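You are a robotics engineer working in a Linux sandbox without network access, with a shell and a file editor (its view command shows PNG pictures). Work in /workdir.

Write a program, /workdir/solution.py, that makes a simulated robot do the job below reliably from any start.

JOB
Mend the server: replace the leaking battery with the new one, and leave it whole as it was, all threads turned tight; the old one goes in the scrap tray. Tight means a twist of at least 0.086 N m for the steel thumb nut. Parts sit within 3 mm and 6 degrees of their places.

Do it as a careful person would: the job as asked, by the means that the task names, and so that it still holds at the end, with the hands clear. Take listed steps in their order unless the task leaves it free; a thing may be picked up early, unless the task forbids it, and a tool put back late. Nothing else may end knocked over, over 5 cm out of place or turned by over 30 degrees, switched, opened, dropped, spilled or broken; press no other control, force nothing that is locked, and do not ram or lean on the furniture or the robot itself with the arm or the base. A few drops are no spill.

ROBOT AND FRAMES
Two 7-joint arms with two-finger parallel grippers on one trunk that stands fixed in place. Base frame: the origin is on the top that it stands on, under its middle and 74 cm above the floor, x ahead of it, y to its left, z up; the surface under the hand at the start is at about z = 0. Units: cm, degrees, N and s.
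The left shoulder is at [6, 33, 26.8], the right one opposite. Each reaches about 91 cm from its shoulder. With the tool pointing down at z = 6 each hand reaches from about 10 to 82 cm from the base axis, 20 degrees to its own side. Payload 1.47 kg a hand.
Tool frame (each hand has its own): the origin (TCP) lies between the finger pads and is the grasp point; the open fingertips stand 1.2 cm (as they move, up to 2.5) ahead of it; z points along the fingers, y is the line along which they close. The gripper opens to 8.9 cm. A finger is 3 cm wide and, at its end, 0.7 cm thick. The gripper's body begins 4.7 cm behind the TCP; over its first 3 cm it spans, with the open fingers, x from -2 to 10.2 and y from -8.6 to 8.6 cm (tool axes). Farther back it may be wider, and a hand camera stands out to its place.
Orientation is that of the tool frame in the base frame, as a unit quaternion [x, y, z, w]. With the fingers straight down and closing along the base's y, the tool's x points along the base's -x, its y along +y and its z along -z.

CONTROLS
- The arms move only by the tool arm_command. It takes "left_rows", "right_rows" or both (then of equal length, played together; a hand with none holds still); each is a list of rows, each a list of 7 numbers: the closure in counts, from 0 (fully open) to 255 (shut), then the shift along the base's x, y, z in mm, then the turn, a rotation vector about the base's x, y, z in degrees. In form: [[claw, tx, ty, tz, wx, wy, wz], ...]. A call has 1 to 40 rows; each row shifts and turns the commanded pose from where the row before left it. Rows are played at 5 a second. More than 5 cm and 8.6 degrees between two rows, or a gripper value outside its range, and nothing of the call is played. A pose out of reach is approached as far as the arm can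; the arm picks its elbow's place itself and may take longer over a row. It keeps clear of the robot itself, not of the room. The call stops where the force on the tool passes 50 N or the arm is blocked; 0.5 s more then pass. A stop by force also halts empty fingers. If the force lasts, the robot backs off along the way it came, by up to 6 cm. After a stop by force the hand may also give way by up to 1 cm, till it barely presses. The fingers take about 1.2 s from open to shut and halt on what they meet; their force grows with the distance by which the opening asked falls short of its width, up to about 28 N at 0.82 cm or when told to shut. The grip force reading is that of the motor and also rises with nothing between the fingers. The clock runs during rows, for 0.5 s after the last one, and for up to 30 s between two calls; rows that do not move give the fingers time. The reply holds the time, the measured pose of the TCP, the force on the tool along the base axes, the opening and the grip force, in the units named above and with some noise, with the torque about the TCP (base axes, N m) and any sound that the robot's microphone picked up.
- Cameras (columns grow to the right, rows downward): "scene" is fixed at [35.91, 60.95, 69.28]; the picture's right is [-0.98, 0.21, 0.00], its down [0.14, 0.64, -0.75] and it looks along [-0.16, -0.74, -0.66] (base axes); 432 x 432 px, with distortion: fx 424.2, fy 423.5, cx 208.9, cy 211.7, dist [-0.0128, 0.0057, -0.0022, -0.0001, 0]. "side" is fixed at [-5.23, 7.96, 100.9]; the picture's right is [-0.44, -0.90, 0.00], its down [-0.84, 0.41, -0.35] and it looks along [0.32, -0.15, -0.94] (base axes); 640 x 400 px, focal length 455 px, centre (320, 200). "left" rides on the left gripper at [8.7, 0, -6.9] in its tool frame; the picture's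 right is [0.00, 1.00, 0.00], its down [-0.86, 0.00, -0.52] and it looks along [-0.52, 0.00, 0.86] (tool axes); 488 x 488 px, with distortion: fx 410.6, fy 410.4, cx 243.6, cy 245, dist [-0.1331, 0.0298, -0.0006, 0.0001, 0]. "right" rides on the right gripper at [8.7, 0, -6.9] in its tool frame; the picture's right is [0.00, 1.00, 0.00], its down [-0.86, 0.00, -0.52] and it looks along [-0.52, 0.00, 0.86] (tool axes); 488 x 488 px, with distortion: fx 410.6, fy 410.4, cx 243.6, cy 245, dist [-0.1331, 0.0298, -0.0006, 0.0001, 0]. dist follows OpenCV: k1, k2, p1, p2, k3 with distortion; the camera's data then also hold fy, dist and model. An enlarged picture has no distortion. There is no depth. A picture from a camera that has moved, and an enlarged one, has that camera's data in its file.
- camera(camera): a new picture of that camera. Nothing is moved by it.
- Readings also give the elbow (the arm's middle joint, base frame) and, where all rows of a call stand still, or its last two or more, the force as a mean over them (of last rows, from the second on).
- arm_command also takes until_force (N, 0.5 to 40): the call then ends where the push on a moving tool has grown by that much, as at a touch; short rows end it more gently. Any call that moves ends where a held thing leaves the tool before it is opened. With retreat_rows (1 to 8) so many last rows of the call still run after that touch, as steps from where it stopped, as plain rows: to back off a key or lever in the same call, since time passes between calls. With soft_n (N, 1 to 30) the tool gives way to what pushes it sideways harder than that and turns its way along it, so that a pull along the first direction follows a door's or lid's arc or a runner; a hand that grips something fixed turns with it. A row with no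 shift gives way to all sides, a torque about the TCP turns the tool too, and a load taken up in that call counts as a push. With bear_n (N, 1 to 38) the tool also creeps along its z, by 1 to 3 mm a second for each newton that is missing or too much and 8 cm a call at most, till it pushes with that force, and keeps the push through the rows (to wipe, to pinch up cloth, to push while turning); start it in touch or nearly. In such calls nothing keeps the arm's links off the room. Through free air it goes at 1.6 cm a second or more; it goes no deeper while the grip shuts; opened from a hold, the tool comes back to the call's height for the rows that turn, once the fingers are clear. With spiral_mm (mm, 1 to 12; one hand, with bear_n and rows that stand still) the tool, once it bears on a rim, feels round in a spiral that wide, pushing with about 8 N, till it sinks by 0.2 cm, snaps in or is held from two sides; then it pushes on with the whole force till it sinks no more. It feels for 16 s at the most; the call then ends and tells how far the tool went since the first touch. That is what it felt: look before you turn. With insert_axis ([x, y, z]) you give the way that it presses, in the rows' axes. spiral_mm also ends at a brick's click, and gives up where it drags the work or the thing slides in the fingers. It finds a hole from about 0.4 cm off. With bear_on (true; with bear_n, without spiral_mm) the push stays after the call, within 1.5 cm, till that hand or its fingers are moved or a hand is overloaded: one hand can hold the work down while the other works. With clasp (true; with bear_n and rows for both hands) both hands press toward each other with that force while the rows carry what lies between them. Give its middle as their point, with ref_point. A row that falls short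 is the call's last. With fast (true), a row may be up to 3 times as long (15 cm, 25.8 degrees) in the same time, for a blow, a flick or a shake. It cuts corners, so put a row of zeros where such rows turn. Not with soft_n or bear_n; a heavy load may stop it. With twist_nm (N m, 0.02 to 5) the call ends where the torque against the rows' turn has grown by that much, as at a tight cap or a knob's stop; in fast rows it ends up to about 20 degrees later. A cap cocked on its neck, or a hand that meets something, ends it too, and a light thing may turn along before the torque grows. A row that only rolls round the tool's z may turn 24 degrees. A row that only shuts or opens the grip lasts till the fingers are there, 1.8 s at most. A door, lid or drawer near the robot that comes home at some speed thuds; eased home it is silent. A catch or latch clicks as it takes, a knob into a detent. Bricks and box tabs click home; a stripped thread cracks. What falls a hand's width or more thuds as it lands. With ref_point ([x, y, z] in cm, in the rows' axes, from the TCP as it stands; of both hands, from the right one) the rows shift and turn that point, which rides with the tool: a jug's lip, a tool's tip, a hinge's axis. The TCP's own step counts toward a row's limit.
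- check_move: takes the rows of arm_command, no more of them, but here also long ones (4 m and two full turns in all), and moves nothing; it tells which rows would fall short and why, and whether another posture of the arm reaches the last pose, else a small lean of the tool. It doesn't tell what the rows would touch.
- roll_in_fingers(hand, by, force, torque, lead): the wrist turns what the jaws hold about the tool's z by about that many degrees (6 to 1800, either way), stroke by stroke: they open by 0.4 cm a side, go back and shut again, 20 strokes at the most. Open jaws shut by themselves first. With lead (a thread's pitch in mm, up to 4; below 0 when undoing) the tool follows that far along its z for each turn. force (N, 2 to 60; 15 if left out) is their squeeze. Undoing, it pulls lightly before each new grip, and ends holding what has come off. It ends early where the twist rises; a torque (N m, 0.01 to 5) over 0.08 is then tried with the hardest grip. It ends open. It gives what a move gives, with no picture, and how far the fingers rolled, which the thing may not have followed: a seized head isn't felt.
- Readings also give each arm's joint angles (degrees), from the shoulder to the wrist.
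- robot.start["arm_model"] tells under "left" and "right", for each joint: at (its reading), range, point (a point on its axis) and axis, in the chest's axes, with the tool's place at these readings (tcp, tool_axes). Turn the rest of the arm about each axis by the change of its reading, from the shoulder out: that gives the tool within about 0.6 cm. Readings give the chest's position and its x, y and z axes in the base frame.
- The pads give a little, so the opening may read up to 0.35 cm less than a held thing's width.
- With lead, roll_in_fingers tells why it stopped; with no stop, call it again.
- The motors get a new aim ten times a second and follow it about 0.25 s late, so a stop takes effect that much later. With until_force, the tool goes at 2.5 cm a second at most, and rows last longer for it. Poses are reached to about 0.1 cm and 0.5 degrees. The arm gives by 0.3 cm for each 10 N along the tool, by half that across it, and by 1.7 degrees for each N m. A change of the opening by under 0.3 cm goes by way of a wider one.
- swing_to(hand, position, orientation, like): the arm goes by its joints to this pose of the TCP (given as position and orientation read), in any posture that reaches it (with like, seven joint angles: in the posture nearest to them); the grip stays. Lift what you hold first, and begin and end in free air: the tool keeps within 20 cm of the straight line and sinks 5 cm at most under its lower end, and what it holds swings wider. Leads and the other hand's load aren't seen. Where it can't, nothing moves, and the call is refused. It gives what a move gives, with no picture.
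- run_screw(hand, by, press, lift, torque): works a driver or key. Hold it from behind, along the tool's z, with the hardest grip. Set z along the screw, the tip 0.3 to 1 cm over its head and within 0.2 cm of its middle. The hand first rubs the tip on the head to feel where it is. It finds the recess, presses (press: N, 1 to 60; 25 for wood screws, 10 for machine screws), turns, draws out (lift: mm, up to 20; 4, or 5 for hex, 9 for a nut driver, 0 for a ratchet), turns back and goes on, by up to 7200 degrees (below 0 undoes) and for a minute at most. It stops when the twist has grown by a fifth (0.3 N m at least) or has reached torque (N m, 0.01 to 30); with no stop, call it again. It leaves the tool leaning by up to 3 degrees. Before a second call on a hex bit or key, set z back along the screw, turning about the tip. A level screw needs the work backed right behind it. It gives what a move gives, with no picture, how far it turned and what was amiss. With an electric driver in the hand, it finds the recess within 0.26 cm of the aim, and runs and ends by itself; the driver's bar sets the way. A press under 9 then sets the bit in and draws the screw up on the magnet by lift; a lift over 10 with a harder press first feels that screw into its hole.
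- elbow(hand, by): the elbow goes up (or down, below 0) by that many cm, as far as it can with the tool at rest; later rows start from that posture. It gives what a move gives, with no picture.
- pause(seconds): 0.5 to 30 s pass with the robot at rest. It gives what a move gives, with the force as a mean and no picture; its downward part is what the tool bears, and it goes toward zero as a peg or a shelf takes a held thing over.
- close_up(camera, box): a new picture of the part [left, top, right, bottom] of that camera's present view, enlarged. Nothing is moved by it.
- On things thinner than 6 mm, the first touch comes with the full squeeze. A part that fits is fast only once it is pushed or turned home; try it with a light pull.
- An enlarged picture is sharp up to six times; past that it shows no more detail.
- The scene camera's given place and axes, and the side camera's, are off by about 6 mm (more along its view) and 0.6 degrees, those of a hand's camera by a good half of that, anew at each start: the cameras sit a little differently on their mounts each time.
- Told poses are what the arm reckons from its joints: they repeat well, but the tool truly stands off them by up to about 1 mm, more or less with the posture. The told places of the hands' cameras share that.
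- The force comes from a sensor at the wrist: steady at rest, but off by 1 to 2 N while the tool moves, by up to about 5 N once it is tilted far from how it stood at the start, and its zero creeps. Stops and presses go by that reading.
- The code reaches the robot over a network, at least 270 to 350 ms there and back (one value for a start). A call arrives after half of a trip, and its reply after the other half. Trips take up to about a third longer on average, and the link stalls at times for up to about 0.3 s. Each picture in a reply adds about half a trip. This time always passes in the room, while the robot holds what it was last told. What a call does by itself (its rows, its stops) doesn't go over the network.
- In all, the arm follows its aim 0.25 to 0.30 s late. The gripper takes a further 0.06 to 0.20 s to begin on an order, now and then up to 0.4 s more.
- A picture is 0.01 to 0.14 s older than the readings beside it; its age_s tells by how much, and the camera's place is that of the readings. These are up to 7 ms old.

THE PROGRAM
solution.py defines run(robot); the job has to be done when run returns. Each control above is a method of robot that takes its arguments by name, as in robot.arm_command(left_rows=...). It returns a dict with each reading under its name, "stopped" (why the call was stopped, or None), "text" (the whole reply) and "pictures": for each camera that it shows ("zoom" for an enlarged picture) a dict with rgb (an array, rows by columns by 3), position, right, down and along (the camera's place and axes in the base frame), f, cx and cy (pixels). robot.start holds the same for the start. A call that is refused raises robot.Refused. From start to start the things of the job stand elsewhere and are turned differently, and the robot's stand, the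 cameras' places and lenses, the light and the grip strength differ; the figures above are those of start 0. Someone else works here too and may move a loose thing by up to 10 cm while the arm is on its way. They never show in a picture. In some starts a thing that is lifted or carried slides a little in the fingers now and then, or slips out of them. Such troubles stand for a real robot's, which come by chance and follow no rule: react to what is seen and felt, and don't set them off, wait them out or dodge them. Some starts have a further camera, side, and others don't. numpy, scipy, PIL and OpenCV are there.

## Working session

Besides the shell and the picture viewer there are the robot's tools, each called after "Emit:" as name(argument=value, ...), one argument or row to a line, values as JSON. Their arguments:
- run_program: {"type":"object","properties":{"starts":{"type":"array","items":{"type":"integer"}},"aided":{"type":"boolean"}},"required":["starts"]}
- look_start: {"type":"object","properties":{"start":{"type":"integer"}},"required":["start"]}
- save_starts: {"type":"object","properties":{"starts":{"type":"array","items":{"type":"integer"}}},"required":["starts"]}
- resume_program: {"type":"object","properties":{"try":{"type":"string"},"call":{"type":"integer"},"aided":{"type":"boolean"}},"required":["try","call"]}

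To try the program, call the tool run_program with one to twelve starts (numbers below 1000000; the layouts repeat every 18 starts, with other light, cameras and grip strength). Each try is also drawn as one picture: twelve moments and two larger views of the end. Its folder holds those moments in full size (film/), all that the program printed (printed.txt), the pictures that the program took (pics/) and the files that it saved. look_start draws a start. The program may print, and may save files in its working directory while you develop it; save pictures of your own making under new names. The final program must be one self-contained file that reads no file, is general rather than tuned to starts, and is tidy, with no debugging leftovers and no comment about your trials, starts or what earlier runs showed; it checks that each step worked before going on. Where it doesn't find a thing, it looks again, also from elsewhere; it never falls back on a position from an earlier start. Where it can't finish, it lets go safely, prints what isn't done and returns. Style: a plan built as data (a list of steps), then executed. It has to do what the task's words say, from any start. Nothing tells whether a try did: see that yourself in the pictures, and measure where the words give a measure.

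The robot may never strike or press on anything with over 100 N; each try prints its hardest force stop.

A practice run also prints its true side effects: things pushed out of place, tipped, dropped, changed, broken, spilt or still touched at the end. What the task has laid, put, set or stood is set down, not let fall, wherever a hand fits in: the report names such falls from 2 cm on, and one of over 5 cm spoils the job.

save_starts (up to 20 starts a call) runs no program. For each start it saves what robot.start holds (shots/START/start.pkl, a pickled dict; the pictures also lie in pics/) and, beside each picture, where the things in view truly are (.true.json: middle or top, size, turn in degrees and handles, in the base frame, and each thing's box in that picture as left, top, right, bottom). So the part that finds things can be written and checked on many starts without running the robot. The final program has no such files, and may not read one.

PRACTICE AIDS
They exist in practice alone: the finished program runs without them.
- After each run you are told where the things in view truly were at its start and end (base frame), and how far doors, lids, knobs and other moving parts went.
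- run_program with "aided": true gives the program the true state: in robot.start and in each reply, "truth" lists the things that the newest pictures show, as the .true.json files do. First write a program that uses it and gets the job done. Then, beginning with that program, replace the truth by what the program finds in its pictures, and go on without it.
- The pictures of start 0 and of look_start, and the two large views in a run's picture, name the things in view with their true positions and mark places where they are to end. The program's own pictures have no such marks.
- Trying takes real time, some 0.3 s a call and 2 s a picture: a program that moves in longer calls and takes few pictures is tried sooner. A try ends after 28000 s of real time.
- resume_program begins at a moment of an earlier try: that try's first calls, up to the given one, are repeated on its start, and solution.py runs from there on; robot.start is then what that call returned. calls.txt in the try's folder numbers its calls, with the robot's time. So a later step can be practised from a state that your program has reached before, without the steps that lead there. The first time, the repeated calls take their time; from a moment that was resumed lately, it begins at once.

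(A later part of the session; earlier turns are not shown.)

```bash
cd /workdir/dev; ls; ls src; wc -l src/*; cat mk.sh; cat src/4_arm.py
```

```text
cal14.pkl
drop1.py
drop2.py
drops.pkl
ed.py
fallen.pkl
flip.py
holds.pkl
kin.py
lg.sh
lib0.py
loc.pkl
mk.sh
mont.py
nb.pkl
old
p2.py
probe1.py
push.py
rp.py
rs.py
sh.sh
shim.py
sol.py
src
t1.py
t10.py
t11.py
t12.py
t13.py
t14.py
t15.py
t16.py
t17.py
t18.py
t19.py
t2.py
t20.py
t21.py
t22.py
t23.py
t24.py
t25.py
t26.py
t27.py
t28.py
t29.py
t3.py
t30.py
t31.py
t32.py
t33.py
t34.py
t4.py
t5.py
t6.py
t7.py
t8.py
t9.py
tz.py
util.py
v0.py
vw.py
0_head.py
1_geom.py
2_shapes.py
3_see.py
3b_locate.py
4_arm.py
5_job.py
    28 src/0_head.py
   108 src/1_geom.py
   354 src/2_shapes.py
   269 src/3_see.py
   124 src/3b_locate.py
   370 src/4_arm.py
   850 src/5_job.py
  2103 total
#!/bin/bash
cd /workdir/dev
cat src/*.py > sol.py
if [ "$1" = final ]; then cp sol.py ../solution.py; else (cat sol.py shim.py; echo "_STOP='$1'") > ../solution.py; fi
python -m pyflakes sol.py 2>/dev/null; python -c "import sol" && wc -l sol.py
# ---------------------------------------------------------------------------- moving

WIDE_OPEN = 8.9
HIGH = 33.0
EASY_REACH = 42.0
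MAX_ROWS = 40
TOUCH = 3.0
UPPER_ARM, FOREARM, STRETCH = 29.8, 35.1, 62.5
WRIST_BACK, WRIST_OUT, WRIST_UP = 24.7, 7.6, -2.1
HEEL_POINTS = grid([-4], (-3, 0, 3), span(-26, -8, 3))
WRIST_POINTS = np.r_[grid([-12.5], span(-5, 5, 3), span(-29, -20, 3)),
                     grid([-11], (-9, 9), span(-29, -20, 3))]
PARKED = np.array([60, -8, 0, 22, 0, 30, 0])


def finger_corners(opening):
    """Corners of convex pieces that enclose the fingers, in the tool's frame."""
    tip, inner = fingertip(opening), opening / 2
    levels = [grid((-half, half), (inner, inner + thickness), [tip - back])
              for half, thickness, back in ((1.3, 0.8, 0), (1.6, 1.6, 3.5), (1.8, 3.2, 6))]
    return [np.r_[lower, upper] * (1, side, 1)
            for side in (-1, 1) for lower, upper in zip(levels, levels[1:])]


def hand_points(opening):
    """Points on the underside of the fingers, the gripper's body and the camera."""
    body = grid(span(-3, 3, 3), span(-opening / 2 - 4.2, opening / 2 + 4.2, 3), [-4.5])
    return np.concatenate([*finger_corners(opening), body, grid((5.5, 8, 10.5), (-2, 0, 2), [-4.7])])


def shortfall(poses, opening):
    """How far the tool must stay over these poses for its fingers to be off the bench."""
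    return (0.06 - apply(poses, np.concatenate(finger_corners(opening)[::2]))[..., 2].min(-1)).clip(0)


class Arm:
    """One arm: its readings, the pose it was last sent to (aim), and what its fingers hold."""

    def __init__(self, robot, side):
        self.robot, self.side = robot, side
        self.model = {key: np.array(value) for key, value in robot.start["arm_model"][side].items()}
        self.chest = shift(*robot.start["chest position"])
        self.base = apply(self.chest, self.model["point"])[0, :2]
        self.inward = -np.sign(self.base[1])
        self.read(robot.start)
        self.aim, self.sightings = self.tool, 1
        self.camera = inv(self.tool) @ View(robot.start["pictures"][side]).told
        self.mount, self.cast, self.calibrated = np.eye(4), None, False
        self.closure, self.parked = 0, False
        self.load, self.grip, self.held, self.imprint = None, None, None, None

    def read(self, reply):
        def reading(name):
            return np.array(reply[f"{self.side}_{name}"], float)

        self.tool = frame(Rotation.from_quat(reading("orientation")).as_matrix(), reading("position"))
        self.joints, self.opening = reading("joint angles"), float(reading("gripper_width"))
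        self.elbow, self.torque = reading("elbow"), reading("torque")
        return reply

    def forward(self, joints):
        """The tool's pose at these joint angles, and the joints' places and axes."""
        pose, places, axes = self.chest, [], []
        for point, axis, angle in zip(self.model["point"], self.model["axis"],
                                      joints - self.model["at"]):
            places.append(apply(pose, [point])[0])
            axes.append(pose[:3, :3] @ axis)
            pose = pose @ twist([*point, *axis / norm(axis) * angle]) @ shift(*-point)
        tool = pose @ frame(self.model["tool_axes"].T, self.model["tcp"])
        return tool, np.array(places), np.array(axes)

    def posture(self, pose, joints):
        """Joint angles near the given ones that reach the pose, with the forearm's roll kept."""
        joints = np.array(joints, float)
        for _ in range(60):
            tool, places, axes = self.forward(joints)
            miss = gap(tool, pose) * np.repeat([1, np.radians(20)], 3)
            rates = np.r_[np.cross(axes, tool[:3, 3] - places).T, 20 * axes.T]
            rates[:, 4] = 0
            change = np.degrees(rates.T @ np.linalg.solve(rates @ rates.T + 0.5 * np.eye(6), miss))
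            joints += change / max(1, np.abs(change).max() / 10)
        return joints

    def swing(self, joints, halvings=2):
        """Go by the joints to that posture; in halves, where the robot finds no way there at once."""
        pose = self.forward(joints)[0]
        try:
            reply = self.read(self.robot.swing_to(
                hand=self.side, position=pose[:3, 3].tolist(), like=[float(angle) for angle in joints],
                orientation=Rotation.from_matrix(pose[:3, :3]).as_quat().tolist()))
        except self.robot.Refused:
            if not halvings:
                raise
            for stage in (self.joints + joints) / 2, joints:
                self.swing(stage, halvings - 1)
            return
        self.aim, self.sightings, self.parked = self.tool, 1, False
        if reply["stopped"]:
            raise Setback(f"the {self.side} arm met something")

    def park(self):
        """Raise the arm out of the other one's way."""
        if not self.parked:
            self.swing(PARKED)
            self.parked = True

    def rows(self, poses):
        steps = map(gap, [self.aim, *poses], poses)
        return {f"{self.side}_rows": [[self.closure, *np.r_[10 * step[:3], step[3:]].round(4).tolist()]
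                                      for step in steps]}

    def play(self, poses, **stops):
        """Pass through the poses, one to a row; True if one of the given stops ended it."""
        for first in range(0, len(poses), MAX_ROWS):
            batch = poses[first:first + MAX_ROWS]
            reply = self.read(self.robot.arm_command(**self.rows(batch), **stops))
            short = not reply["stopped"] and not near(self.tool, batch[-1], 1.5, 8)
            if reply["stopped"] or short or "out of reach" in reply["text"]:
                self.aim, self.sightings = self.tool, 1
            else:
                self.aim = batch[-1]
            if self.load:
                self.load.place = self.tool @ self.held
                if self.opening < self.grip.width / 2:
                    part, self.load = self.load, None
                    part.lost, part.examined = True, False
                    raise Setback(f"the {part.name} slipped out of the fingers")
            if short or reply["stopped"] and not stops:
                raise Setback(f"the {self.side} arm did not get there")
            if reply["stopped"]:
                return True
        return False

    def go(self, *poses, pace=3.5, **stops):
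        return self.play(line(self.aim, *poses, pace=pace), **stops)

    def bumps(self, poses):
        """Pass slowly through poses at which nothing should be in the way; True if something is."""
        return self.play(poses, until_force=3 * TOUCH)

    def settle(self, pose):
        """Come to rest at a pose in free air, learning where the arm is truly being sent."""
        for _ in range(3):
            if self.bumps(line(self.aim, pose, pose, pace=0.5)):
                raise Setback(f"the {self.side} hand met something")
            miss = gap(self.aim, self.tool)
            self.sightings += 1
            self.aim = stepped(self.aim, miss / min(self.sightings, 3))
            if norm(miss[:2]) < 0.06 and norm(miss[3:]) < 0.4:
                break
        self.go(pose)

    def roll(self, opening, angle, rise=0.0, **stops):
        """Set the fingers, then turn the tool about its own axis, anticlockwise from above."""
        self.set_fingers(opening)
        turns = shift(z=rise) @ self.aim @ spin(-span(0, angle, 23.9))
        return self.play([self.aim, *turns], **stops)

    def bear_along(self, poses):
        """Pass through the poses with a light push along the fingers, rising or sinking as need be."""
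        self.read(self.robot.arm_command(**self.rows(list(poses)), bear_n=TOUCH + 1))
        self.aim, self.sightings = self.tool, 1
        self.play([self.aim])

    def feel_round(self, radius):
        """Spiral out and in again, turning a little to and fro, so that the load slips into its guides."""
        angles = np.radians(span(0, 1440, 45))
        radii = np.interp(angles, angles[[0, -6, -1]], (0, radius, 0))
        self.bear_along(upright(radii * np.cos(angles), radii * np.sin(angles), 0, 0) @ self.aim
                        @ spin(7 * radius * np.sin(0.625 * angles)))

    def set_fingers(self, opening):
        """The opening for the rows to come."""
        self.closure = int(np.clip(round((8.98 - opening) / 0.0355), 0, 255)) if opening else 255

    def fingers(self, opening):
        self.set_fingers(opening)
        self.play([self.aim])

    def shuts_on(self, width):
        """Shut the fingers, if they find that width: from far apart, their tips would run into the bench."""
        for opening in [width - 1.5, 0] if width > 4 else [0]:
            self.fingers(opening)
            if abs(self.opening - width) > 0.35:
                return False
        return True

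    def reaches(self, path):
        path = path[:-1][::len(path) // MAX_ROWS + 1] + path[-1:]
        return "fall short" not in self.robot.check_move(**self.rows(path[-MAX_ROWS:]))["text"]

    def picture(self):
        """A view from the hand's camera with the fingers ruled out."""
        view = View(self.robot.camera(camera=self.side)["pictures"][self.side], self.mount, self.cast)
        self.tool = view.told @ inv(self.camera)
        for corners in finger_corners(self.opening):
            view.mask(apply(self.tool, corners), 3 if self.calibrated else 20)
        return view


class Stance:
    """An arm with its wrist one way round: plain reaches far, flipped reaches close to its base.

    flip is 0 for the plain wrist, and 1 or -1 for the way the forearm is rolled to flip it. A pose
    is given by its radius and bearing from the arm's base, its height, and the turn of the hand
    from the middle of the wrist's range.
    """

    def __init__(self, arm, flip):
        self.arm, self.flip, self.flipped = arm, flip, flip != 0
        self.nearest, self.turning_radius = (14.0, 24.0) if flip else (23.5, 30.5)
        self.wrist_out = WRIST_OUT if flip else -WRIST_OUT
        self.mid_turn = 180 * self.flipped + 35 * flip * arm.inward
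        self.balks, self.setbacks = [], 0

    def polar(self, poses):
        x, y = poses[..., 0, 3] - self.arm.base[0], poses[..., 1, 3] - self.arm.base[1]
        bearing = np.degrees(np.arctan2(y, x))
        turn = wrap(yaw_of(poses) - bearing - self.mid_turn)
        return np.hypot(x, y), bearing, poses[..., 2, 3], turn

    def pose(self, radius, bearing, height, turn):
        return upright(*self.arm.base, 0, bearing) @ hanging(radius, 0, height, turn + self.mid_turn)

    @property
    def gate(self):
        """A pose high over the middle of the bench, where the arm has room to change posture."""
        return self.pose(37 if self.flipped else EASY_REACH, 45 * self.arm.inward, HIGH, 0)

    def enter(self):
        """Take up this stance at its gate, with the elbow up."""
        flip = self.flip
        guess = [45 - 15 * flip, 15, 25 * flip, 80, 165 * flip, -85, 0] if flip else [45, 0, 0, 100, 0, 80, 0]
        self.arm.swing(self.arm.posture(self.gate, guess))

    def straighten(self):
        """Bring the elbow back up, where it has strayed to the side of the plain wrist."""
        arm, bearing = self.arm, self.polar(erect(self.arm.tool, WRIST_BACK))[1]
        if not self.flipped and abs((arm.elbow[:2] - arm.base) @ spin(bearing)[:2, 1]) > 10:
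            arm.read(arm.robot.elbow(hand=arm.side, by=30))

    def wrist(self, poses):
        """The poses with the hand's turn left out."""
        return poses @ spin(self.polar(erect(poses, WRIST_BACK))[3])

    def forearm(self, poses):
        """The lowest and outermost place of the forearm, where the wrist is flipped."""
        radius, bearing, height, turn = self.polar(erect(poses, WRIST_BACK))
        return self.pose(radius + 12, bearing, height + 17, turn)

    def leaning(self, poses):
        """The cost of the tool's lean. Only the plain wrist leans far: straight outward, or well aside."""
        ahead, aside, down = np.moveaxis((spin(-self.polar(poses)[1]) @ poses)[..., :3, 2], -1, 0)
        free = (not self.flipped) & ((abs(ahead) < 0.45) | (ahead > 0) & (abs(aside) < 0.15))
        allowed = -down > np.where(free, 0.45, 0.78)
        return np.where(allowed, (12 if self.flipped else 3) * (1 + down) + 6 * aside ** 2, np.inf)

    def strain(self, poses, right_limit):
        """Zero for erect poses that the arm reaches with ease, infinite for those out of its reach."""
        radius, bearing, height, turn = self.polar(poses)
        out = radius + self.wrist_out
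        up = WRIST_UP + np.array([height, np.full_like(height, HIGH)])
        stretch, bearing = np.hypot(out, up), np.radians(bearing)
        bend = (UPPER_ARM ** 2 + stretch ** 2 - FOREARM ** 2) / (2 * UPPER_ARM * stretch)
        elbow = UPPER_ARM * np.cos(np.arctan2(up, out) + np.arccos(np.clip(bend, -1, 1)))
        sway = 28 if self.flipped else np.maximum(0.3 * elbow, -1.5 * elbow)
        elbow_y = self.arm.base[1] + np.maximum(elbow * np.sin(bearing) - sway, -28).min(0)
        heading = np.stack([np.cos(bearing), np.sin(bearing)], -1)
        past_trunk = self.arm.base + heading * np.clip(-heading @ self.arm.base, 0, out)[..., None]
        hand = apply(poses, [(0, 0, 0), self.arm.camera[:3, 3]])[..., :2]
        from_own = norm(hand - self.arm.base, axis=-1).min(-1)
        hand = np.concatenate([hand, (self.arm.base + heading * out[..., None])[..., None, :]], -2)
        from_other = (norm(hand - self.arm.base * (1, -1), axis=-1) + (0, 4, 2.5)).min(-1)
        inward = self.arm.inward * np.degrees(bearing)
        shoulder_left = 3 * radius + (self.flip * inward - 15 if self.flipped else inward + 8)
        margins = np.array([(radius - self.nearest) / 5, (STRETCH - stretch[0]) / 6, (156 - abs(turn)) / 25,
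                            (elbow_y - right_limit) / 2, (norm(past_trunk, axis=-1) - 10) / 4,
                            (from_own - 12) / 3, (from_other - 16.5) / 6, shoulder_left / 25])
        strain = np.where(margins.min(0) < 0, np.inf, ((1 - margins).clip(0) ** 2).sum(0))
        for balk in self.balks:
            alike = ((norm(poses[..., :2, 3] - balk[:2, 3], axis=-1) < 4)
                     & (abs(wrap(yaw_of(poses) - yaw_of(balk))) < 30))
            strain = strain + 10 * alike
        return strain

    def ceiling(self, poses):
        """How high the erect tool can go at these places."""
        out = self.polar(poses)[0] + self.wrist_out
        return np.sqrt((STRETCH ** 2 - out ** 2).clip(0)) - WRIST_UP

    def erected(self, pose):
        """The pose with the tool turned erect about that point of its axis which suits the arm best."""
        backs = np.linspace(0, WRIST_BACK, 4)
        poses = np.array([erect(pose, back) for back in backs])
        return at_height(poses[(self.strain(poses, -np.inf) + backs / 50).argmin()], pose[2, 3])

    def route(self, start, end):
        """Poses at height zero that lead from one place to another, round the arm's own base."""
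        start, end = at_height(start, 0), at_height(end, 0)
        setting_out, arriving = self.erected(start), self.erected(end)
        first, last = np.array(self.polar(setting_out)), np.array(self.polar(arriving))
        turning = abs(last[3] - first[3])
        least = max(min(first[0], last[0], EASY_REACH), self.turning_radius if turning > 25 else 0)
        length = norm(arriving[:2, 3] - setting_out[:2, 3])
        count = int(max(length / 3, abs((last - first)[[1, 3]].sum()) / 8)) + 1
        _, bearings, _, turns = np.linspace(first, last, count + 1).T
        radii = norm(np.linspace(setting_out[:2, 3], arriving[:2, 3], count + 1) - self.arm.base, axis=1)
        path = self.pose(np.maximum(radii, least), bearings, 0, turns)
        return np.array([*line(setting_out, start)[::-1], *path, *line(arriving, end)])


class Bench:
    """How high the things that are no part of the job may stand over each square cm of the bench.

    A column is free from the lowest level up at which a camera has looked through it at bare bench.
    """

    CORNER, CELLS, LEVELS = np.array([-15, -100]), (96, 181), np.array([0, 2, 4, 7, 10, 14, 18, 23])
    UNSEEN = 36.0

    def __init__(self, arms):
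        self.places = grid(*map(np.arange, self.CELLS)).reshape(*self.CELLS, 2) + self.CORNER
        self.heights = np.full(self.CELLS, self.UNSEEN)
        self.mat = np.zeros(self.CELLS, bool)
        self.trunk = 14.0 * (norm(self.places / (7, 10), axis=2) < 1)
        self.columns = sum(norm(self.places - arm.base, axis=2) < 7.7 for arm in arms)

    def carve(self, view):
        mat = view.colour("mat")
        bare = cv2.blur(np.dstack([np.maximum(mat, view.colour("wood")), mat])
                        * view.clear[..., None], (9, 9))
        for level in self.LEVELS:
            pixels = view.project(np.dstack([self.places, np.full(self.CELLS, level)]))
            free = sample(bare, pixels) > 0.85
            self.heights[free[..., 0] & (self.heights > level)] = level
            if level == 0:
                self.mat |= free[..., 1]

    def under(self, thing, margin):
        centre, size, yaw = cv2.minAreaRect(thing.corners[:, :2].astype(np.float32))
        return (np.abs((self.places - centre) @ spin(yaw)[:2, :2]) < np.divide(size, 2) + margin).all(2)

    def is_open(self, pose):
        """Whether there is bare bench round a place."""
        return (self.heights[norm(self.places - pose[:2, 3], axis=2) < 12] == 0).sum() > 130

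    def relief(self, things):
        """The heights with the given things added."""
        return np.max([self.heights, self.trunk,
                       *(thing.corners[:, 2].max() * self.under(thing, 0.5) for thing in things)], axis=0)

    def lookup(self, chart, points):
        cells = np.round(points[..., :2] - self.CORNER).astype(int).clip(0, np.subtract(self.CELLS, 1))
        return chart[cells[..., 0], cells[..., 1]]

    def overlap(self, relief, poses, points, margin):
        """How deep the points dip into the relief, widened by the margin, at each pose."""
        points = apply(poses, points)
        widened = ndimage.maximum_filter(relief, 2 * margin + 1)
        return (self.lookup(widened, points) - points[..., 2]).max(-1)

    @property
    def right_limit(self):
        """The y up to which an elbow is surely clear of the wall at the bench's right end."""
        ahead, ys = abs(self.places[:, 0, 0] - 30) < 15, self.places[0, :, 1]
        bench_end = ys[(self.heights[ahead] == 0).mean(0) > 0.6].min(initial=0)
        mat_end = ys[self.mat[ahead].mean(0) > 0.3].min(initial=0)
        return min(max(bench_end + 12, mat_end - 12), -35.5)
```

```bash
cd /workdir/dev; head -c 29000 src/5_job.py
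```

```text
# ---------------------------------------------------------------------------- the job

AGREES, ROUGHLY_AGREES = 0.38, 0.3
LOOKOUTS = [(EASY_REACH, 45, -1), (36, 5, 1)]
AMONG_THINGS = 14.0
GENTLE_PACE = 0.15
SEATED = 0.25
TIGHT = 0.14
SWEEP_STEP = 10.0
BEARING_DOWN = 0.18
DETOUR = 5.0
BLOCKED = 25.0
CLASH_COST = (-1.5, -0.3, 0, 0.3), (0, 1, 10, 60)
OVERHANG = 2.5
NUT_ROOM = 0.9
NUT_OPENING = NUT_WIDTH + NUT_ROOM

PARTS = [
    ("server", BASE, None),
    ("scrap tray", TRAY, None),
    ("new battery", NEW_BATTERY, shift(z=1)),
    ("leaking battery", OLD_BATTERY, shift(z=1)),
    ("battery clamp", CLAMP, shift(z=1)),
    ("main board", MAIN_BOARD, shift(z=3.8)),
    ("drive board", DRIVE_BOARD, shift(z=6)),
    ("cover", COVER, shift(z=1)),
    ("left nut", NUT, shift(-ROD_X, 0, 7.8)),
    ("right nut", NUT, shift(ROD_X, 0, 7.8)),
]

Choice = namedtuple("Choice", "cost blocked stance grip goal final")


class Job:
    def __init__(self, robot):
        self.robot = robot
        self.arms = [Arm(robot, side) for side in ("right", "left")]
        self.stances = [Stance(arm, flip) for flip in (0, 1, -1) for arm in self.arms]
        self.stance, self.view, self.bumped = None, None, False
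        self.glances = itertools.cycle((0, 18, -18))
        self.bench = Bench(self.arms)
        self.parts = {name: Part(name, kind, seat) for name, kind, seat in PARTS}
        self.server, self.tray, self.spare, *built_in = self.parts.values()
        for part in built_in:
            part.join(self.server)

    @property
    def arm(self):
        return self.stance.arm if self.stance else self.arms[0]

    # ---- getting about

    def standing(self, *but):
        return [part for part in self.parts.values() if part.place is not None and not part.host
                and part is not self.arm.load and part not in but]

    def relief(self, *but):
        return self.bench.relief(self.standing(*but))

    def rise(self, poses, margin=1):
        """How far the hand and its load must rise from the poses to be clear of everything."""
        points = hand_points(self.arm.opening)
        if self.arm.load:
            points = np.r_[points, apply(self.arm.held, self.arm.load.kind.bulk)]
        return self.bench.overlap(self.relief(), poses, points, margin) + 1.5

    def hover(self, pose, least=0.0):
        """The lowest pose over the given one that is clear of everything."""
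        return shift(z=max(min(self.rise(pose), HIGH - pose[2, 3]), least)) @ pose

    def awkwardness(self, stance, poses, opening, relief, lift=0.0):
        """The cost of working at these poses: strain on the arm, and things in the hand's way."""
        bench, cost = self.bench, np.array(stance.leaning(poses))
        for rise, back, most in ((lift, WRIST_BACK, np.inf), (0, 0, 20)):
            usable = np.isfinite(cost)
            strain = stance.strain(shift(z=rise) @ erect(poses[usable], back), bench.right_limit)
            cost[usable] += strain.clip(0, most) / 2
        usable, points = np.isfinite(cost), hand_points(opening)
        if usable.any():
            poses = poses[usable]
            from_column = np.min([norm(apply(poses, points)[..., :2] - arm.base, axis=-1)
                                  for arm in self.arms], axis=(0, -1))
            cost[usable] += (np.interp(from_column, (7, 7.7, 9.5), (40, 1, 0))
                             + 20 * bench.overlap(relief, poses, np.r_[points, points - 4 * UP], 0).clip(0, 2)
                             + bench.overlap(relief, poses, points, 2).clip(0, 1))
            for links, points in (poses, HEEL_POINTS), (stance.wrist(poses), WRIST_POINTS):
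                cost[usable] += 20 * bench.overlap(relief.clip(0, 18), links, points, 2).clip(0, 2)
            if stance.flipped:
                cost[usable] += bench.overlap(relief, stance.forearm(poses), np.zeros((1, 3)), 7).clip(0, 2)
        return cost

    def way_to(self, pose, floor=0):
        """The poses that lead there, a row apart, over that height and whatever stands between."""
        arm = self.arm
        route = self.stance.route(arm.aim, pose)
        needed = ndimage.maximum_filter1d(np.clip(self.rise(route), floor, HIGH), 3)
        if arm.load:
            needed[[0, -1]] = np.maximum(needed[[0, -1]], (arm.aim[2, 3], pose[2, 3]))
            steps = np.arange(len(route))
            route[:, 2, 3] = (needed - 2.5 * abs(steps - steps[:, None])).max(1)
        else:
            level = np.maximum(np.linspace(arm.aim[2, 3], pose[2, 3], len(route)), needed.max())
            route[:, 2, 3] = np.maximum(np.minimum(level, self.stance.ceiling(route)), needed)
        return line(arm.aim, *route, pose)

    def travel(self, pose):
        """Go there by the lowest way that the arm can take, feeling the way down among the things."""
        arm = self.arm
        floors = (12, 22) if self.bumped else (0, 12, 22)
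        path = self.require(*(self.way_to(pose, floor) for floor in floors))
        heights = np.array([arm.aim, *path])[:, 2, 3]
        brink = np.flatnonzero(heights > min(heights.max(), AMONG_THINGS) - 0.5)[-1]
        arm.play(path[:brink])
        if arm.bumps(path[brink:]):
            self.bumped = True
            self.stance.balks.append(pose)
            raise Setback(f"the {arm.side} hand met something")
        self.stance.straighten()

    def require(self, *paths):
        """The first of the paths that the arm can follow."""
        for path in filter(self.arm.reaches, paths):
            return path
        self.stance.balks.append(paths[0][-1])
        raise OutOfReach(f"the {self.arm.side} arm cannot reach there")

    def adopt(self, stance):
        """Work on in that stance; while the arms change over, there is none."""
        if stance is not self.stance:
            self.withdraw()
            for arm in self.arms:
                if arm is not stance.arm:
                    arm.park()
            stance.enter()
            self.stance = stance

    def change_cost(self, stance):
        return (0.8 * (stance is not self.stance) + 0.5 * (not stance.arm.calibrated)
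                + 2.5 * stance.flipped + stance.setbacks ** 2 / 2)

    # ---- looking

    def view_from(self, pose):
        arm = self.arm
        if not arm.load:
            arm.set_fingers(WIDE_OPEN)
        self.travel(pose)
        self.view = arm.picture()
        if arm.load:
            for prism in arm.load.prisms:
                self.view.mask(apply(arm.tool @ arm.held, prism.corners), 6)
        if arm.cast is not None:
            self.bench.carve(self.view)
        return self.view

    def panorama(self):
        """Views of the whole bench from high up, with both hands, each time in other directions."""
        views, turns = [], around(110, 55) + next(self.glances)
        for stance, (radius, bearing, way) in itertools.product(self.stances[:2], LOOKOUTS):
            self.adopt(stance)
            arm = self.arm
            poses = stance.pose(radius, bearing * arm.inward, HIGH, way * arm.inward * turns)
            fan = [self.view_from(pose) for pose in poses[np.isfinite(stance.strain(poses, self.bench.right_limit))]]
            if arm.cast is None:
                arm.cast = colour_cast(fan)
                for view in fan:
                    view.cast = arm.cast
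                    self.bench.carve(view)
            views += fan
        return views

    def ring(self, stance, thing, height, ahead):
        """The poses round a thing, facing it from above, that a stance can take, in their order."""
        poses = hanging(*thing.middle[:2], height, np.arange(0, 360, 15)) @ shift(x=ahead)
        bearing, outs = stance.polar(thing.pose)[1], around(8, 4)
        poses = np.array([spin(bearing) @ shift(x=out) @ spin(-bearing) @ poses for out in outs])
        cost = self.awkwardness(stance, poses, WIDE_OPEN, self.relief()) + 3 * (self.rise(poses, 2) > 0)
        best = (cost + np.abs(outs)[:, None] / 10).argmin(0), range(poses.shape[1])
        poses = poses[best][cost[best] < 3]
        return sorted(poses, key=lambda pose: stance.polar(pose)[3])

    def views_from(self, poses, count):
        """Views from so many of the poses, spread evenly, as far as the arm gets to them."""
        views, untried = [], list(range(len(poses)))
        for wanted in np.linspace(0, len(poses) - 1, count):
            for index in sorted(untried, key=lambda index: abs(index - wanted))[:4]:
                untried.remove(index)
                if self.arm.reaches(self.way_to(poses[index])):
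                    views.append(self.view_from(poses[index]))
                    break
        return views

    def views_round(self, thing, height, way=1):
        """Views from round a thing's place, in the stance that has most room there."""
        self.adopt(max([self.stance] if self.arm.load else self.stances, key=lambda stance:
                       min(len(self.ring(stance, thing, height, 7)), 8) - self.change_cost(stance)))
        if thing.seat is not None:
            self.calibrate(thing)
        return self.views_from(self.ring(self.stance, thing, height, 7)[::way], 4)

    def twins(self, thing):
        return [part for part in self.parts.values() if part.kind is thing.kind and part is not thing]

    def recognise(self, views, thing, centre, radius):
        """Find a thing on which at least two of the views agree, and note its place."""
        for guess in [guess for guess in sightings(views, thing, centre, radius) if self.bench.is_open(guess)][:4]:
            top = apply(guess, thing.kind.bulk * (1, 1, 0) + UP * thing.height)
            showing = sorted((view for view in views if view.shows(top).mean() > 0.45),
                             key=lambda view: norm(gap(view.pose, guess)[:3]) / view.shows(top).mean() ** 2)
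            found = sorted((match([view], thing, guess, 1.2) for view in showing[:4]), key=lambda pair: -pair[1])
            for (pose, share), (other, other_share) in itertools.combinations(found, 2):
                if share > AGREES and other_share > ROUGHLY_AGREES and near(pose, other, 2.5, 5):
                    thing.found(pose, thing.place)
                    return True
        return False

    def search(self, views, part, places, guesses):
        for view, twin in itertools.product(views, self.twins(part)):
            view.mask(twin.corners, 2)
        return Search(views, part.kind, [thing.body for thing in self.standing(part)]).run(places, guesses)

    def locate(self, views, part, centre, radius):
        """Like recognise, for a part that may have fallen; what the views suggest is seen from close by."""
        before, undone = part.place, THREAD_LENGTH * part.kind.round
        seat = self.server.pose @ part.seat @ shift(z=undone)
        places = self.bench.places[ndimage.minimum_filter(self.bench.heights, 3) < 3]
        left = places[norm(places - centre, axis=1) < radius]
        guesses = [seat, before] + [match(views, part, guess, 1.2)[0]
                                    for guess in sightings(views, part, centre, radius)[:3]]
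        for _ in range(3):
            part.place, _ = self.search(views, part, left, guesses)
            close = self.views_round(part, part.corners[:, 2].max() + 11, -1)
            nearby = places[norm(places - part.middle[:2], axis=1) < 4]
            if len(close) > 1 and len(nearby):
                pose, share = self.search(close, part, nearby, [part.place])
                if share > (AGREES if part.kind in ROUNDED else 0.5):
                    part.found(part.kind.grounded(pose), before)
                    if pose[2, 2] > 0.98 and near(part.pose, seat, 0.35, 180 if part.kind.round else 5):
                        part.join(self.server, undone)
                    return True
            left, guesses = left[norm(left - part.middle[:2], axis=1) > 3], []
        part.place = before
        return False

    def find(self, thing):
        """Look for a thing round where it was, and failing that, all over the bench."""
        seek, centre = self.recognise if thing.seat is None else self.locate, thing.middle[:2]
        views = self.views_round(thing, 27)
        if views and seek(views, thing, centre, 17):
            return
        self.unload()
        if not seek(self.panorama(), thing, centre, 45):
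            raise Setback(f"the {thing.name} is nowhere to be seen")

    def vantage(self, thing, pose):
        """A pose near the given one from which the camera sees the thing past fingers and load."""
        arm = self.arm
        opening = arm.opening if arm.load else WIDE_OPEN
        offsets = grid((0, -3, -6, -9, 3, 6), (0, -4, 4, -8, 8, -12, 12), (0, -3, -7))
        poses = self.hover(self.stance.erected(pose), 2) @ upright(*offsets.T, 0)
        sight = View(self.robot.start["pictures"][arm.side], arm.mount)
        sight.told = arm.camera
        for corners in finger_corners(opening):
            sight.mask(corners, 6)
        for prism in arm.load.prisms if arm.load else ():
            sight.mask(apply(arm.held, prism.corners), 6)
        points = apply(thing.pose, wireframe(thing.prisms, 7))
        clear = cv2.blur(sight.clear, (41, 41), borderType=cv2.BORDER_CONSTANT)
        shown = sample(clear, sight.project(apply(inv(poses), points))).mean(1)
        cost = (0.1 * self.awkwardness(self.stance, poses, opening, self.relief()) - shown
                + 0.1 * self.rise(poses).clip(0) + 0.012 * norm(offsets, axis=1))
        return self.hover(poses[cost.argmin()])

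    def inspect(self, thing, pose):
        """Measure where exactly a thing stands, from near the pose at which it is to be worked on."""
        views = [self.view_from(self.vantage(thing, pose))]
        found, share = match(views, thing, thing.pose, 0.8 if thing.examined else 1.6)
        if share < (AGREES if found[2, 2] > 0.95 else ROUGHLY_AGREES) or likeness(views, thing, found) < 0.25:
            thing.lost = True
            raise Setback(f"the {thing.name} is not where it was")
        thing.place = found
        settle_facing(views, thing)

    def calibrate(self, thing):
        """Learn how the camera truly sits on the hand, from views all round a thing that stands."""
        arm, wanted = self.arm, thing
        if arm.calibrated:
            return
        if not thing.stands:
            thing = max(self.standing(wanted), key=lambda other: other.stands * (
                min(len(self.ring(self.stance, other, other.height + 4, -1)), 14) - 4 * other.kind.round
                + min(norm(other.middle - wanted.middle), 16)))
        views = (self.views_from(self.ring(self.stance, thing, thing.height + 13, 7), 3)
                 + self.views_from(self.ring(self.stance, thing, thing.height + 4, -1)[::-1], 4))
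        if len(views) < 4:
            raise Setback(f"the {arm.side} hand has no room round the {thing.name}")
        alone = [match([view], thing, thing.pose, 1.5, LEVEL) for view in views]
        views = [view for view, (_, share) in zip(views, alone) if share > ROUGHLY_AGREES]
        poses = [pose for pose, share in alone if share > ROUGHLY_AGREES]
        if len(views) >= 4:
            rows = np.concatenate([np.c_[np.eye(3, 2), -view.told[:3, :3]] for view in views])
            solved = np.linalg.lstsq(rows, np.ravel([pose[:3, 3] for pose in poses]), rcond=0.05)[0]
            for view in views:
                view.mount = shift(*solved[2:])
            pose = upright(*solved[:2], 0, yaw_of(poses[-1]))
            pose, share = fit(views, thing.prisms, pose, (1, 1, 0.001, 0.1, 0.1, 5, *MOUNT_SLACK),
                              reaches=(9, 7, 5, 4, 3, 2, 2))
            if share > AGREES:
                thing.place = pose
                settle_facing(views, thing)
                arm.mount, arm.calibrated = views[0].mount, True
                return
        thing.lost = True
        raise Setback(f"the views of the {thing.name} do not agree")

    def measure_hold(self):
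        """See whether the load has sunk or tipped between the fingers since it was taken up."""
        arm, kind = self.arm, self.arm.load.kind
        view, pinch = arm.picture(), shift(z=fingertip(arm.opening) - 0.5) @ twist([0, 0, 0, *ALONG_Z])
        tip = 0 if kind.round else 14 / kind.size[0]
        best = np.zeros(4)
        for slides in (grid([0], span(-0.3, 1.2, 0.05), [0], np.unique(around(12, 1) * tip)),
                       grid(around(0.24, 0.04), around(0.24, 0.04), [0], np.unique(around(1.5, 0.5) * tip))):
            slides = best + slides
            mismatch = arm.imprint.mismatch(view, arm.tool @ pinch @ upright(*slides.T) @ inv(pinch) @ arm.held)
            best = slides[(mismatch + np.abs(slides) @ (0.3, 0.1, 0, 0.004)).argmin()]
        arm.held = pinch @ upright(*best) @ inv(pinch) @ arm.held

    # ---- choosing

    def crowded(self, part):
        """Whether another thing of the job is close to the part."""
        round_it = self.bench.under(part, 2.5)
        return any((round_it & self.bench.under(other, 0)).any() for other in self.standing(part))

    def spots(self, part, rest=np.eye(4), pitch=2):
        """Free places on the bench for a part that rests that way up, and what speaks against each."""
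        bench, centre = self.bench, self.server.pose[:2, 3]
        free = np.minimum(ndimage.distance_transform_edt(self.relief(part) + bench.columns == 0),
                          ndimage.distance_transform_edt(bench.heights < 7) - OVERHANG)
        x, y, yaw = grid(span(8, 52, pitch), centre[1] + around(44, pitch), range(0, 360, 30)).T
        poses = upright(x, y, 0, yaw)[y > bench.right_limit + 3] @ rest
        points = apply(poses, part.kind.bulk)
        room, from_server = bench.lookup(free, points).min(1), norm(points[..., :2] - centre, axis=2)
        taken = ndimage.maximum_filter(self.relief(part, self.server), 7) > 0
        crossed = bench.lookup(taken, np.linspace(centre, poses[:, :2, 3], 10)).mean(0)
        tall = apply(rest, part.kind.corners)[:, 2].max() > 5
        lanes = np.concatenate([np.linspace(centre, end.pose[:2, 3], 12) for end in (self.tray, self.spare)])
        from_lanes = norm(poses[:, None, :2, 3] - lanes, axis=2).min(1)
        cost = (0.3 * (6 + 6 * tall - room).clip(0) + 0.25 * (1 + tall) * (14 - from_server.min(1)).clip(0)
                + 0.15 * (8 - from_lanes).clip(0) + (from_server.mean(1) / 25) ** 2 + 2 * crossed)
        return poses[room >= 3], cost[room >= 3]

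    def handling(self, ways, poses, relief, lift=9.0):
        """The costs of taking a part from each pose and of putting it there, each (stance, grip) way.

        Where the fingers would meet the bench first, the hand stays a little higher.
        """
        taking, putting = np.full((2, len(ways), len(poses)), np.inf, np.float32)
        for row, (stance, grip) in enumerate(ways if len(poses) else ()):
            tool = poses[0] @ grip.pose
            rise = shortfall(tool, grip.width)
            if tool[2, 2] < -0.4 and rise < 1.4:
                putting[row] = 3 * rise + self.awkwardness(stance, shift(z=rise) @ poses @ grip.pose,
                                                           grip.width + FINGER_ROOM, relief, lift)
                taking[row] = putting[row] + (grip.cost if rise < 0.35 else np.inf)
        return taking, putting

    def choose(self, part, goals, costs, host, detours=False):
        """The first move on the least awkward way of a part to one of the goals.

        With detours, any grip may serve, and the part may be set down on the way, any way up.
        """
        arm, kind = self.arm, part.kind
        ways = list(itertools.product(self.stances, kind.grips if detours else kind.holds))
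        lifts = {self.server: max(kind.entry + 2, 5)}
        if arm.load is part:
            first = np.r_[np.full(len(ways), np.inf), 0]
            ways.append((self.stance, arm.grip._replace(pose=inv(arm.held))))
        else:
            first = self.handling(ways, part.pose[None], self.bench.relief([]), lifts.get(part.host, 9))[0][:, 0]
            first[[bool(part.host) and not grip.exact for _, grip in ways]] = np.inf
            others = [thing.body for thing in self.standing(part, part.host)]
            for row in np.flatnonzero(np.isfinite(first)):
                stance, grip = ways[row]
                depth = clash(part.pose @ grip.pose, grip.width, others)
                first[row] += (self.change_cost(stance) + np.interp(depth, *CLASH_COST)
                               + 4 * part.missed_widths.count(grip.width) ** 3)
        direct = costs + self.handling(ways, goals, self.relief(part, host), lifts.get(host, 9))[1]
        direct[[not grip.exact for _, grip in ways]] += {self.server: np.inf, self.tray: 3 * DETOUR}.get(host, 0)
        onward, places = direct, goals
        if detours:
            relays = [self.spots(part, rest, 4) for rest in kind.rests]
            taking, putting = np.dstack([self.handling(ways, spots, self.relief(part)) for spots, _ in relays])
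            spots, spot_costs = map(np.concatenate, zip(*relays))
            places = np.r_[goals, spots]
            for _ in range(3):
                rest_of_way = (taking + onward.min(1, keepdims=True, initial=np.inf)).min(0)
                onward = np.c_[direct, putting + spot_costs + DETOUR + rest_of_way]
        total = first[:, None] + onward
        if host and not (arm.load is part or part.square):
            total[:, :len(goals)] = np.inf
        if not np.isfinite(total).any():
            return Choice(np.inf, True, None, None, None, False)
        row, column = np.unravel_index(total.argmin(), total.shape)
        return Choice(total.min(), first[row] > BLOCKED, *ways[row], places[column], column < len(goals))

    def fetch(self, part, goals, costs, host=None):
        """Take a part up so that it can be put at one of the goals, and tell which."""
        for _ in range(8):
            choice = self.choose(part, goals, costs, host)
            if choice.cost > 2 * DETOUR:
                few = slice(None, None, 5 if len(goals) > 500 else 1)
                choice = min(choice, self.choose(part, goals[few], costs[few], host, detours=True),
                             key=lambda choice: choice.cost)
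            if choice.blocked and not (self.arm.load or part.host) and self.drag(part):
                continue
            if not choice.stance:
                break
            if self.arm.load is part or self.pick(part, choice):
                if choice.final:
                    return choice.goal
                self.set_down(part, choice.goal)
        raise Setback(f"no arm can bring the {part.name} to its place")

    # ---- handling

    def grasp(self, part, grip):
        arm, pose = self.arm, part.pose @ grip.pose
        pose = shift(z=shortfall(pose, grip.width)) @ pose
        start = pose @ shift(z=apply(inv(pose), part.corners)[:, 2].min() - 3)
        arm.fingers(grip.width + FINGER_ROOM)
        self.travel(self.hover(start))
        self.require(line(arm.aim, start, pose))
        if part.square:
            arm.settle(start)
        if arm.go(start, pose, pace=0.4, until_force=2 * TOUCH) and not near(arm.tool, pose, 0.25, 3):
            self.stance.balks.append(pose)
            raise Setback(f"the hand met something on its way to the {part.name}")
        if not arm.shuts_on(grip.width):
            part.missed_widths.append(grip.width)
            raise Setback(f"the fingers missed the {part.name}")
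        part.missed_widths = []

    def take_up(self, part, grip):
        """Note the gripped part as the arm's load, and how it sits and looks in the fingers."""
        arm = self.arm
        along, _, depth = (inv(arm.tool) @ part.pose @ grip.pose)[:3, 3]
        arm.load, arm.grip, arm.held = part, grip, shift(along, 0, depth) @ inv(grip.pose)
        arm.imprint = Imprint(arm.picture(), arm.tool @ arm.held, part.prisms)

    def lifts(self):
        """Ease the load off what it lies on, square to itself or else straight up; False if it sticks."""
        arm, part, grasped = self.arm, self.arm.load, self.arm.aim
        square = part.pose[:3, 2] * np.sign(part.pose[2, 2])
        for way in [square, UP] if 0.6 < square[2] < 0.99 else [UP]:
            eased = shift(*way * np.clip(self.rise(grasped) - 1, 0, 0.6 * part.height)) @ grasped
            if not arm.go(eased, self.hover(eased), pace=0.5, until_force=5):
                return True
            arm.go(grasped, pace=GENTLE_PACE, until_force=2 * TOUCH)
        return False

    def pick(self, part, choice):
        """Take a part up as chosen; False if, seen from close by, it lies differently."""
        self.adopt(choice.stance)
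        host, before = part.host, part.pose
        self.calibrate(host or part)
        self.inspect(host or part, before @ choice.grip.pose)
        if not near(before, part.pose, *((3, 15) if choice.cost < DETOUR else (0.5, 5))):
            return False
        grip = choice.grip._replace(exact=choice.grip.exact and part.square)
        self.grasp(part, grip)
        part.leave()
        self.take_up(part, grip)
        if not self.lifts():
            self.arm.load = None
            if host:
                part.join(host)
            raise Setback(f"the {part.name} sticks")
        return True

    def way_out(self, part):
        """The shift along the bench that gives a part most room, pushing nothing but other parts."""
        shifts = span(0, 9, 0.5)[:, None, None] * spin(np.arange(0, 360, 15))[:, :3, 0]
        points = apply(part.pose, wireframe(part.prisms, 2)) + shifts[..., None, :]
        taken = self.bench.relief([]) + self.bench.columns > 0
        depths = ndimage.distance_transform_edt(taken) - ndimage.distance_transform_edt(~taken)
        fixed = np.maximum(inside([self.server.body, self.tray.body], points), self.bench.lookup(depths, points) / 2)
        contact = (fixed + 0.3).clip(0).sum(-1)
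        room = -np.maximum(fixed, inside([thing.body for thing in self.standing(part)], points)).max(-1)
        room[np.maximum.accumulate(contact - np.minimum.accumulate(contact)) > 0.5] = -np.inf
        return shifts.reshape(-1, 3)[(room.clip(None, 4) - contact - norm(shifts, axis=2) / 12).argmax()]

    def drag(self, part):
        """Pull a part that no grip fits into the open, bearing on its top; False if there is no way."""
        alongs, leans, yaws = grid(around(0.25, 0.25), around(30, 30), range(0, 360, 15)).T
        poses = np.array([hanging(*part.top(along), yaw) @ twist([0, 0, 0, 0, lean, 0]) @ shift(z=-fingertip(0))
                          for along, lean, yaw in zip(alongs, leans, yaws)])
        pull, others = self.way_out(part), [thing.body for thing in self.standing(part)]
        ends = np.array([poses, shift(*pull) @ poses])
        costs = np.interp(clash(ends, 0, others), *CLASH_COST).sum(0) + 12 * abs(alongs) + [
            self.change_cost(stance) + self.awkwardness(stance, ends, 0, self.bench.relief([])).sum(0)
            for stance in self.stances]
        if not pull.any() or costs.min() > BLOCKED:
            return False
        row, column = np.unravel_index(costs.argmin(), costs.shape)
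        self.adopt(self.stances[row])
        arm = self.arm
        arm.fingers(0.2)
        self.travel(self.hover(poses[column], 2))
        self.require(line(arm.aim, *ends[:, column]))
        if arm.go(shift(z=-1) @ poses[column], pace=GENTLE_PACE, until_force=TOUCH):
            arm.bear_along(line(arm.aim, shift(*pull) @ arm.aim, pace=0.3))
        arm.go(self.hover(arm.aim, 3))
        part.place, part.lost = shift(*pull) @ part.place, True
        self.find(part)
        return True

    def lower(self, goal, above, force=TOUCH):
        """Lower the load to that height over its goal, or until it touches; gives its height."""
        arm = self.arm
        arm.go(shift(z=above) @ goal @ inv(arm.held), pace=GENTLE_PACE, until_force=force)
        return arm.load.pose[2, 3] - goal[2, 3]

    def poise(self, goal, above):
        """Bring the load exactly over its goal, allowing for how it sits in the fingers."""
        arm = self.arm
        self.travel(self.hover(goal @ inv(arm.held), 2))
        self.measure_hold()
        self.require(line(arm.aim, goal @ inv(arm.held)))
        arm.settle(shift(z=above) @ goal @ inv(arm.held))

    def release(self, room=FINGER_ROOM):
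        """Open the fingers by that much, draw them back and raise the hand clear."""
        arm = self.arm
        arm.load = None
        arm.fingers(min(arm.opening + room, WIDE_OPEN))
        back = arm.aim @ shift(z=-np.clip(self.hover(arm.aim)[2, 3] - arm.aim[2, 3], 0, 3))
        arm.go(back, self.hover(back))

    def set_down(self, part, goal):
        arm = self.arm
        rise = shortfall(goal @ inv(arm.held), arm.opening)
        self.poise(goal, rise + (3.2 if part.kind is OLD_BATTERY else 2.2))
        height = self.lower(goal, -0.9)
        part.place, part.undone = shift(z=height * (height > ris
```

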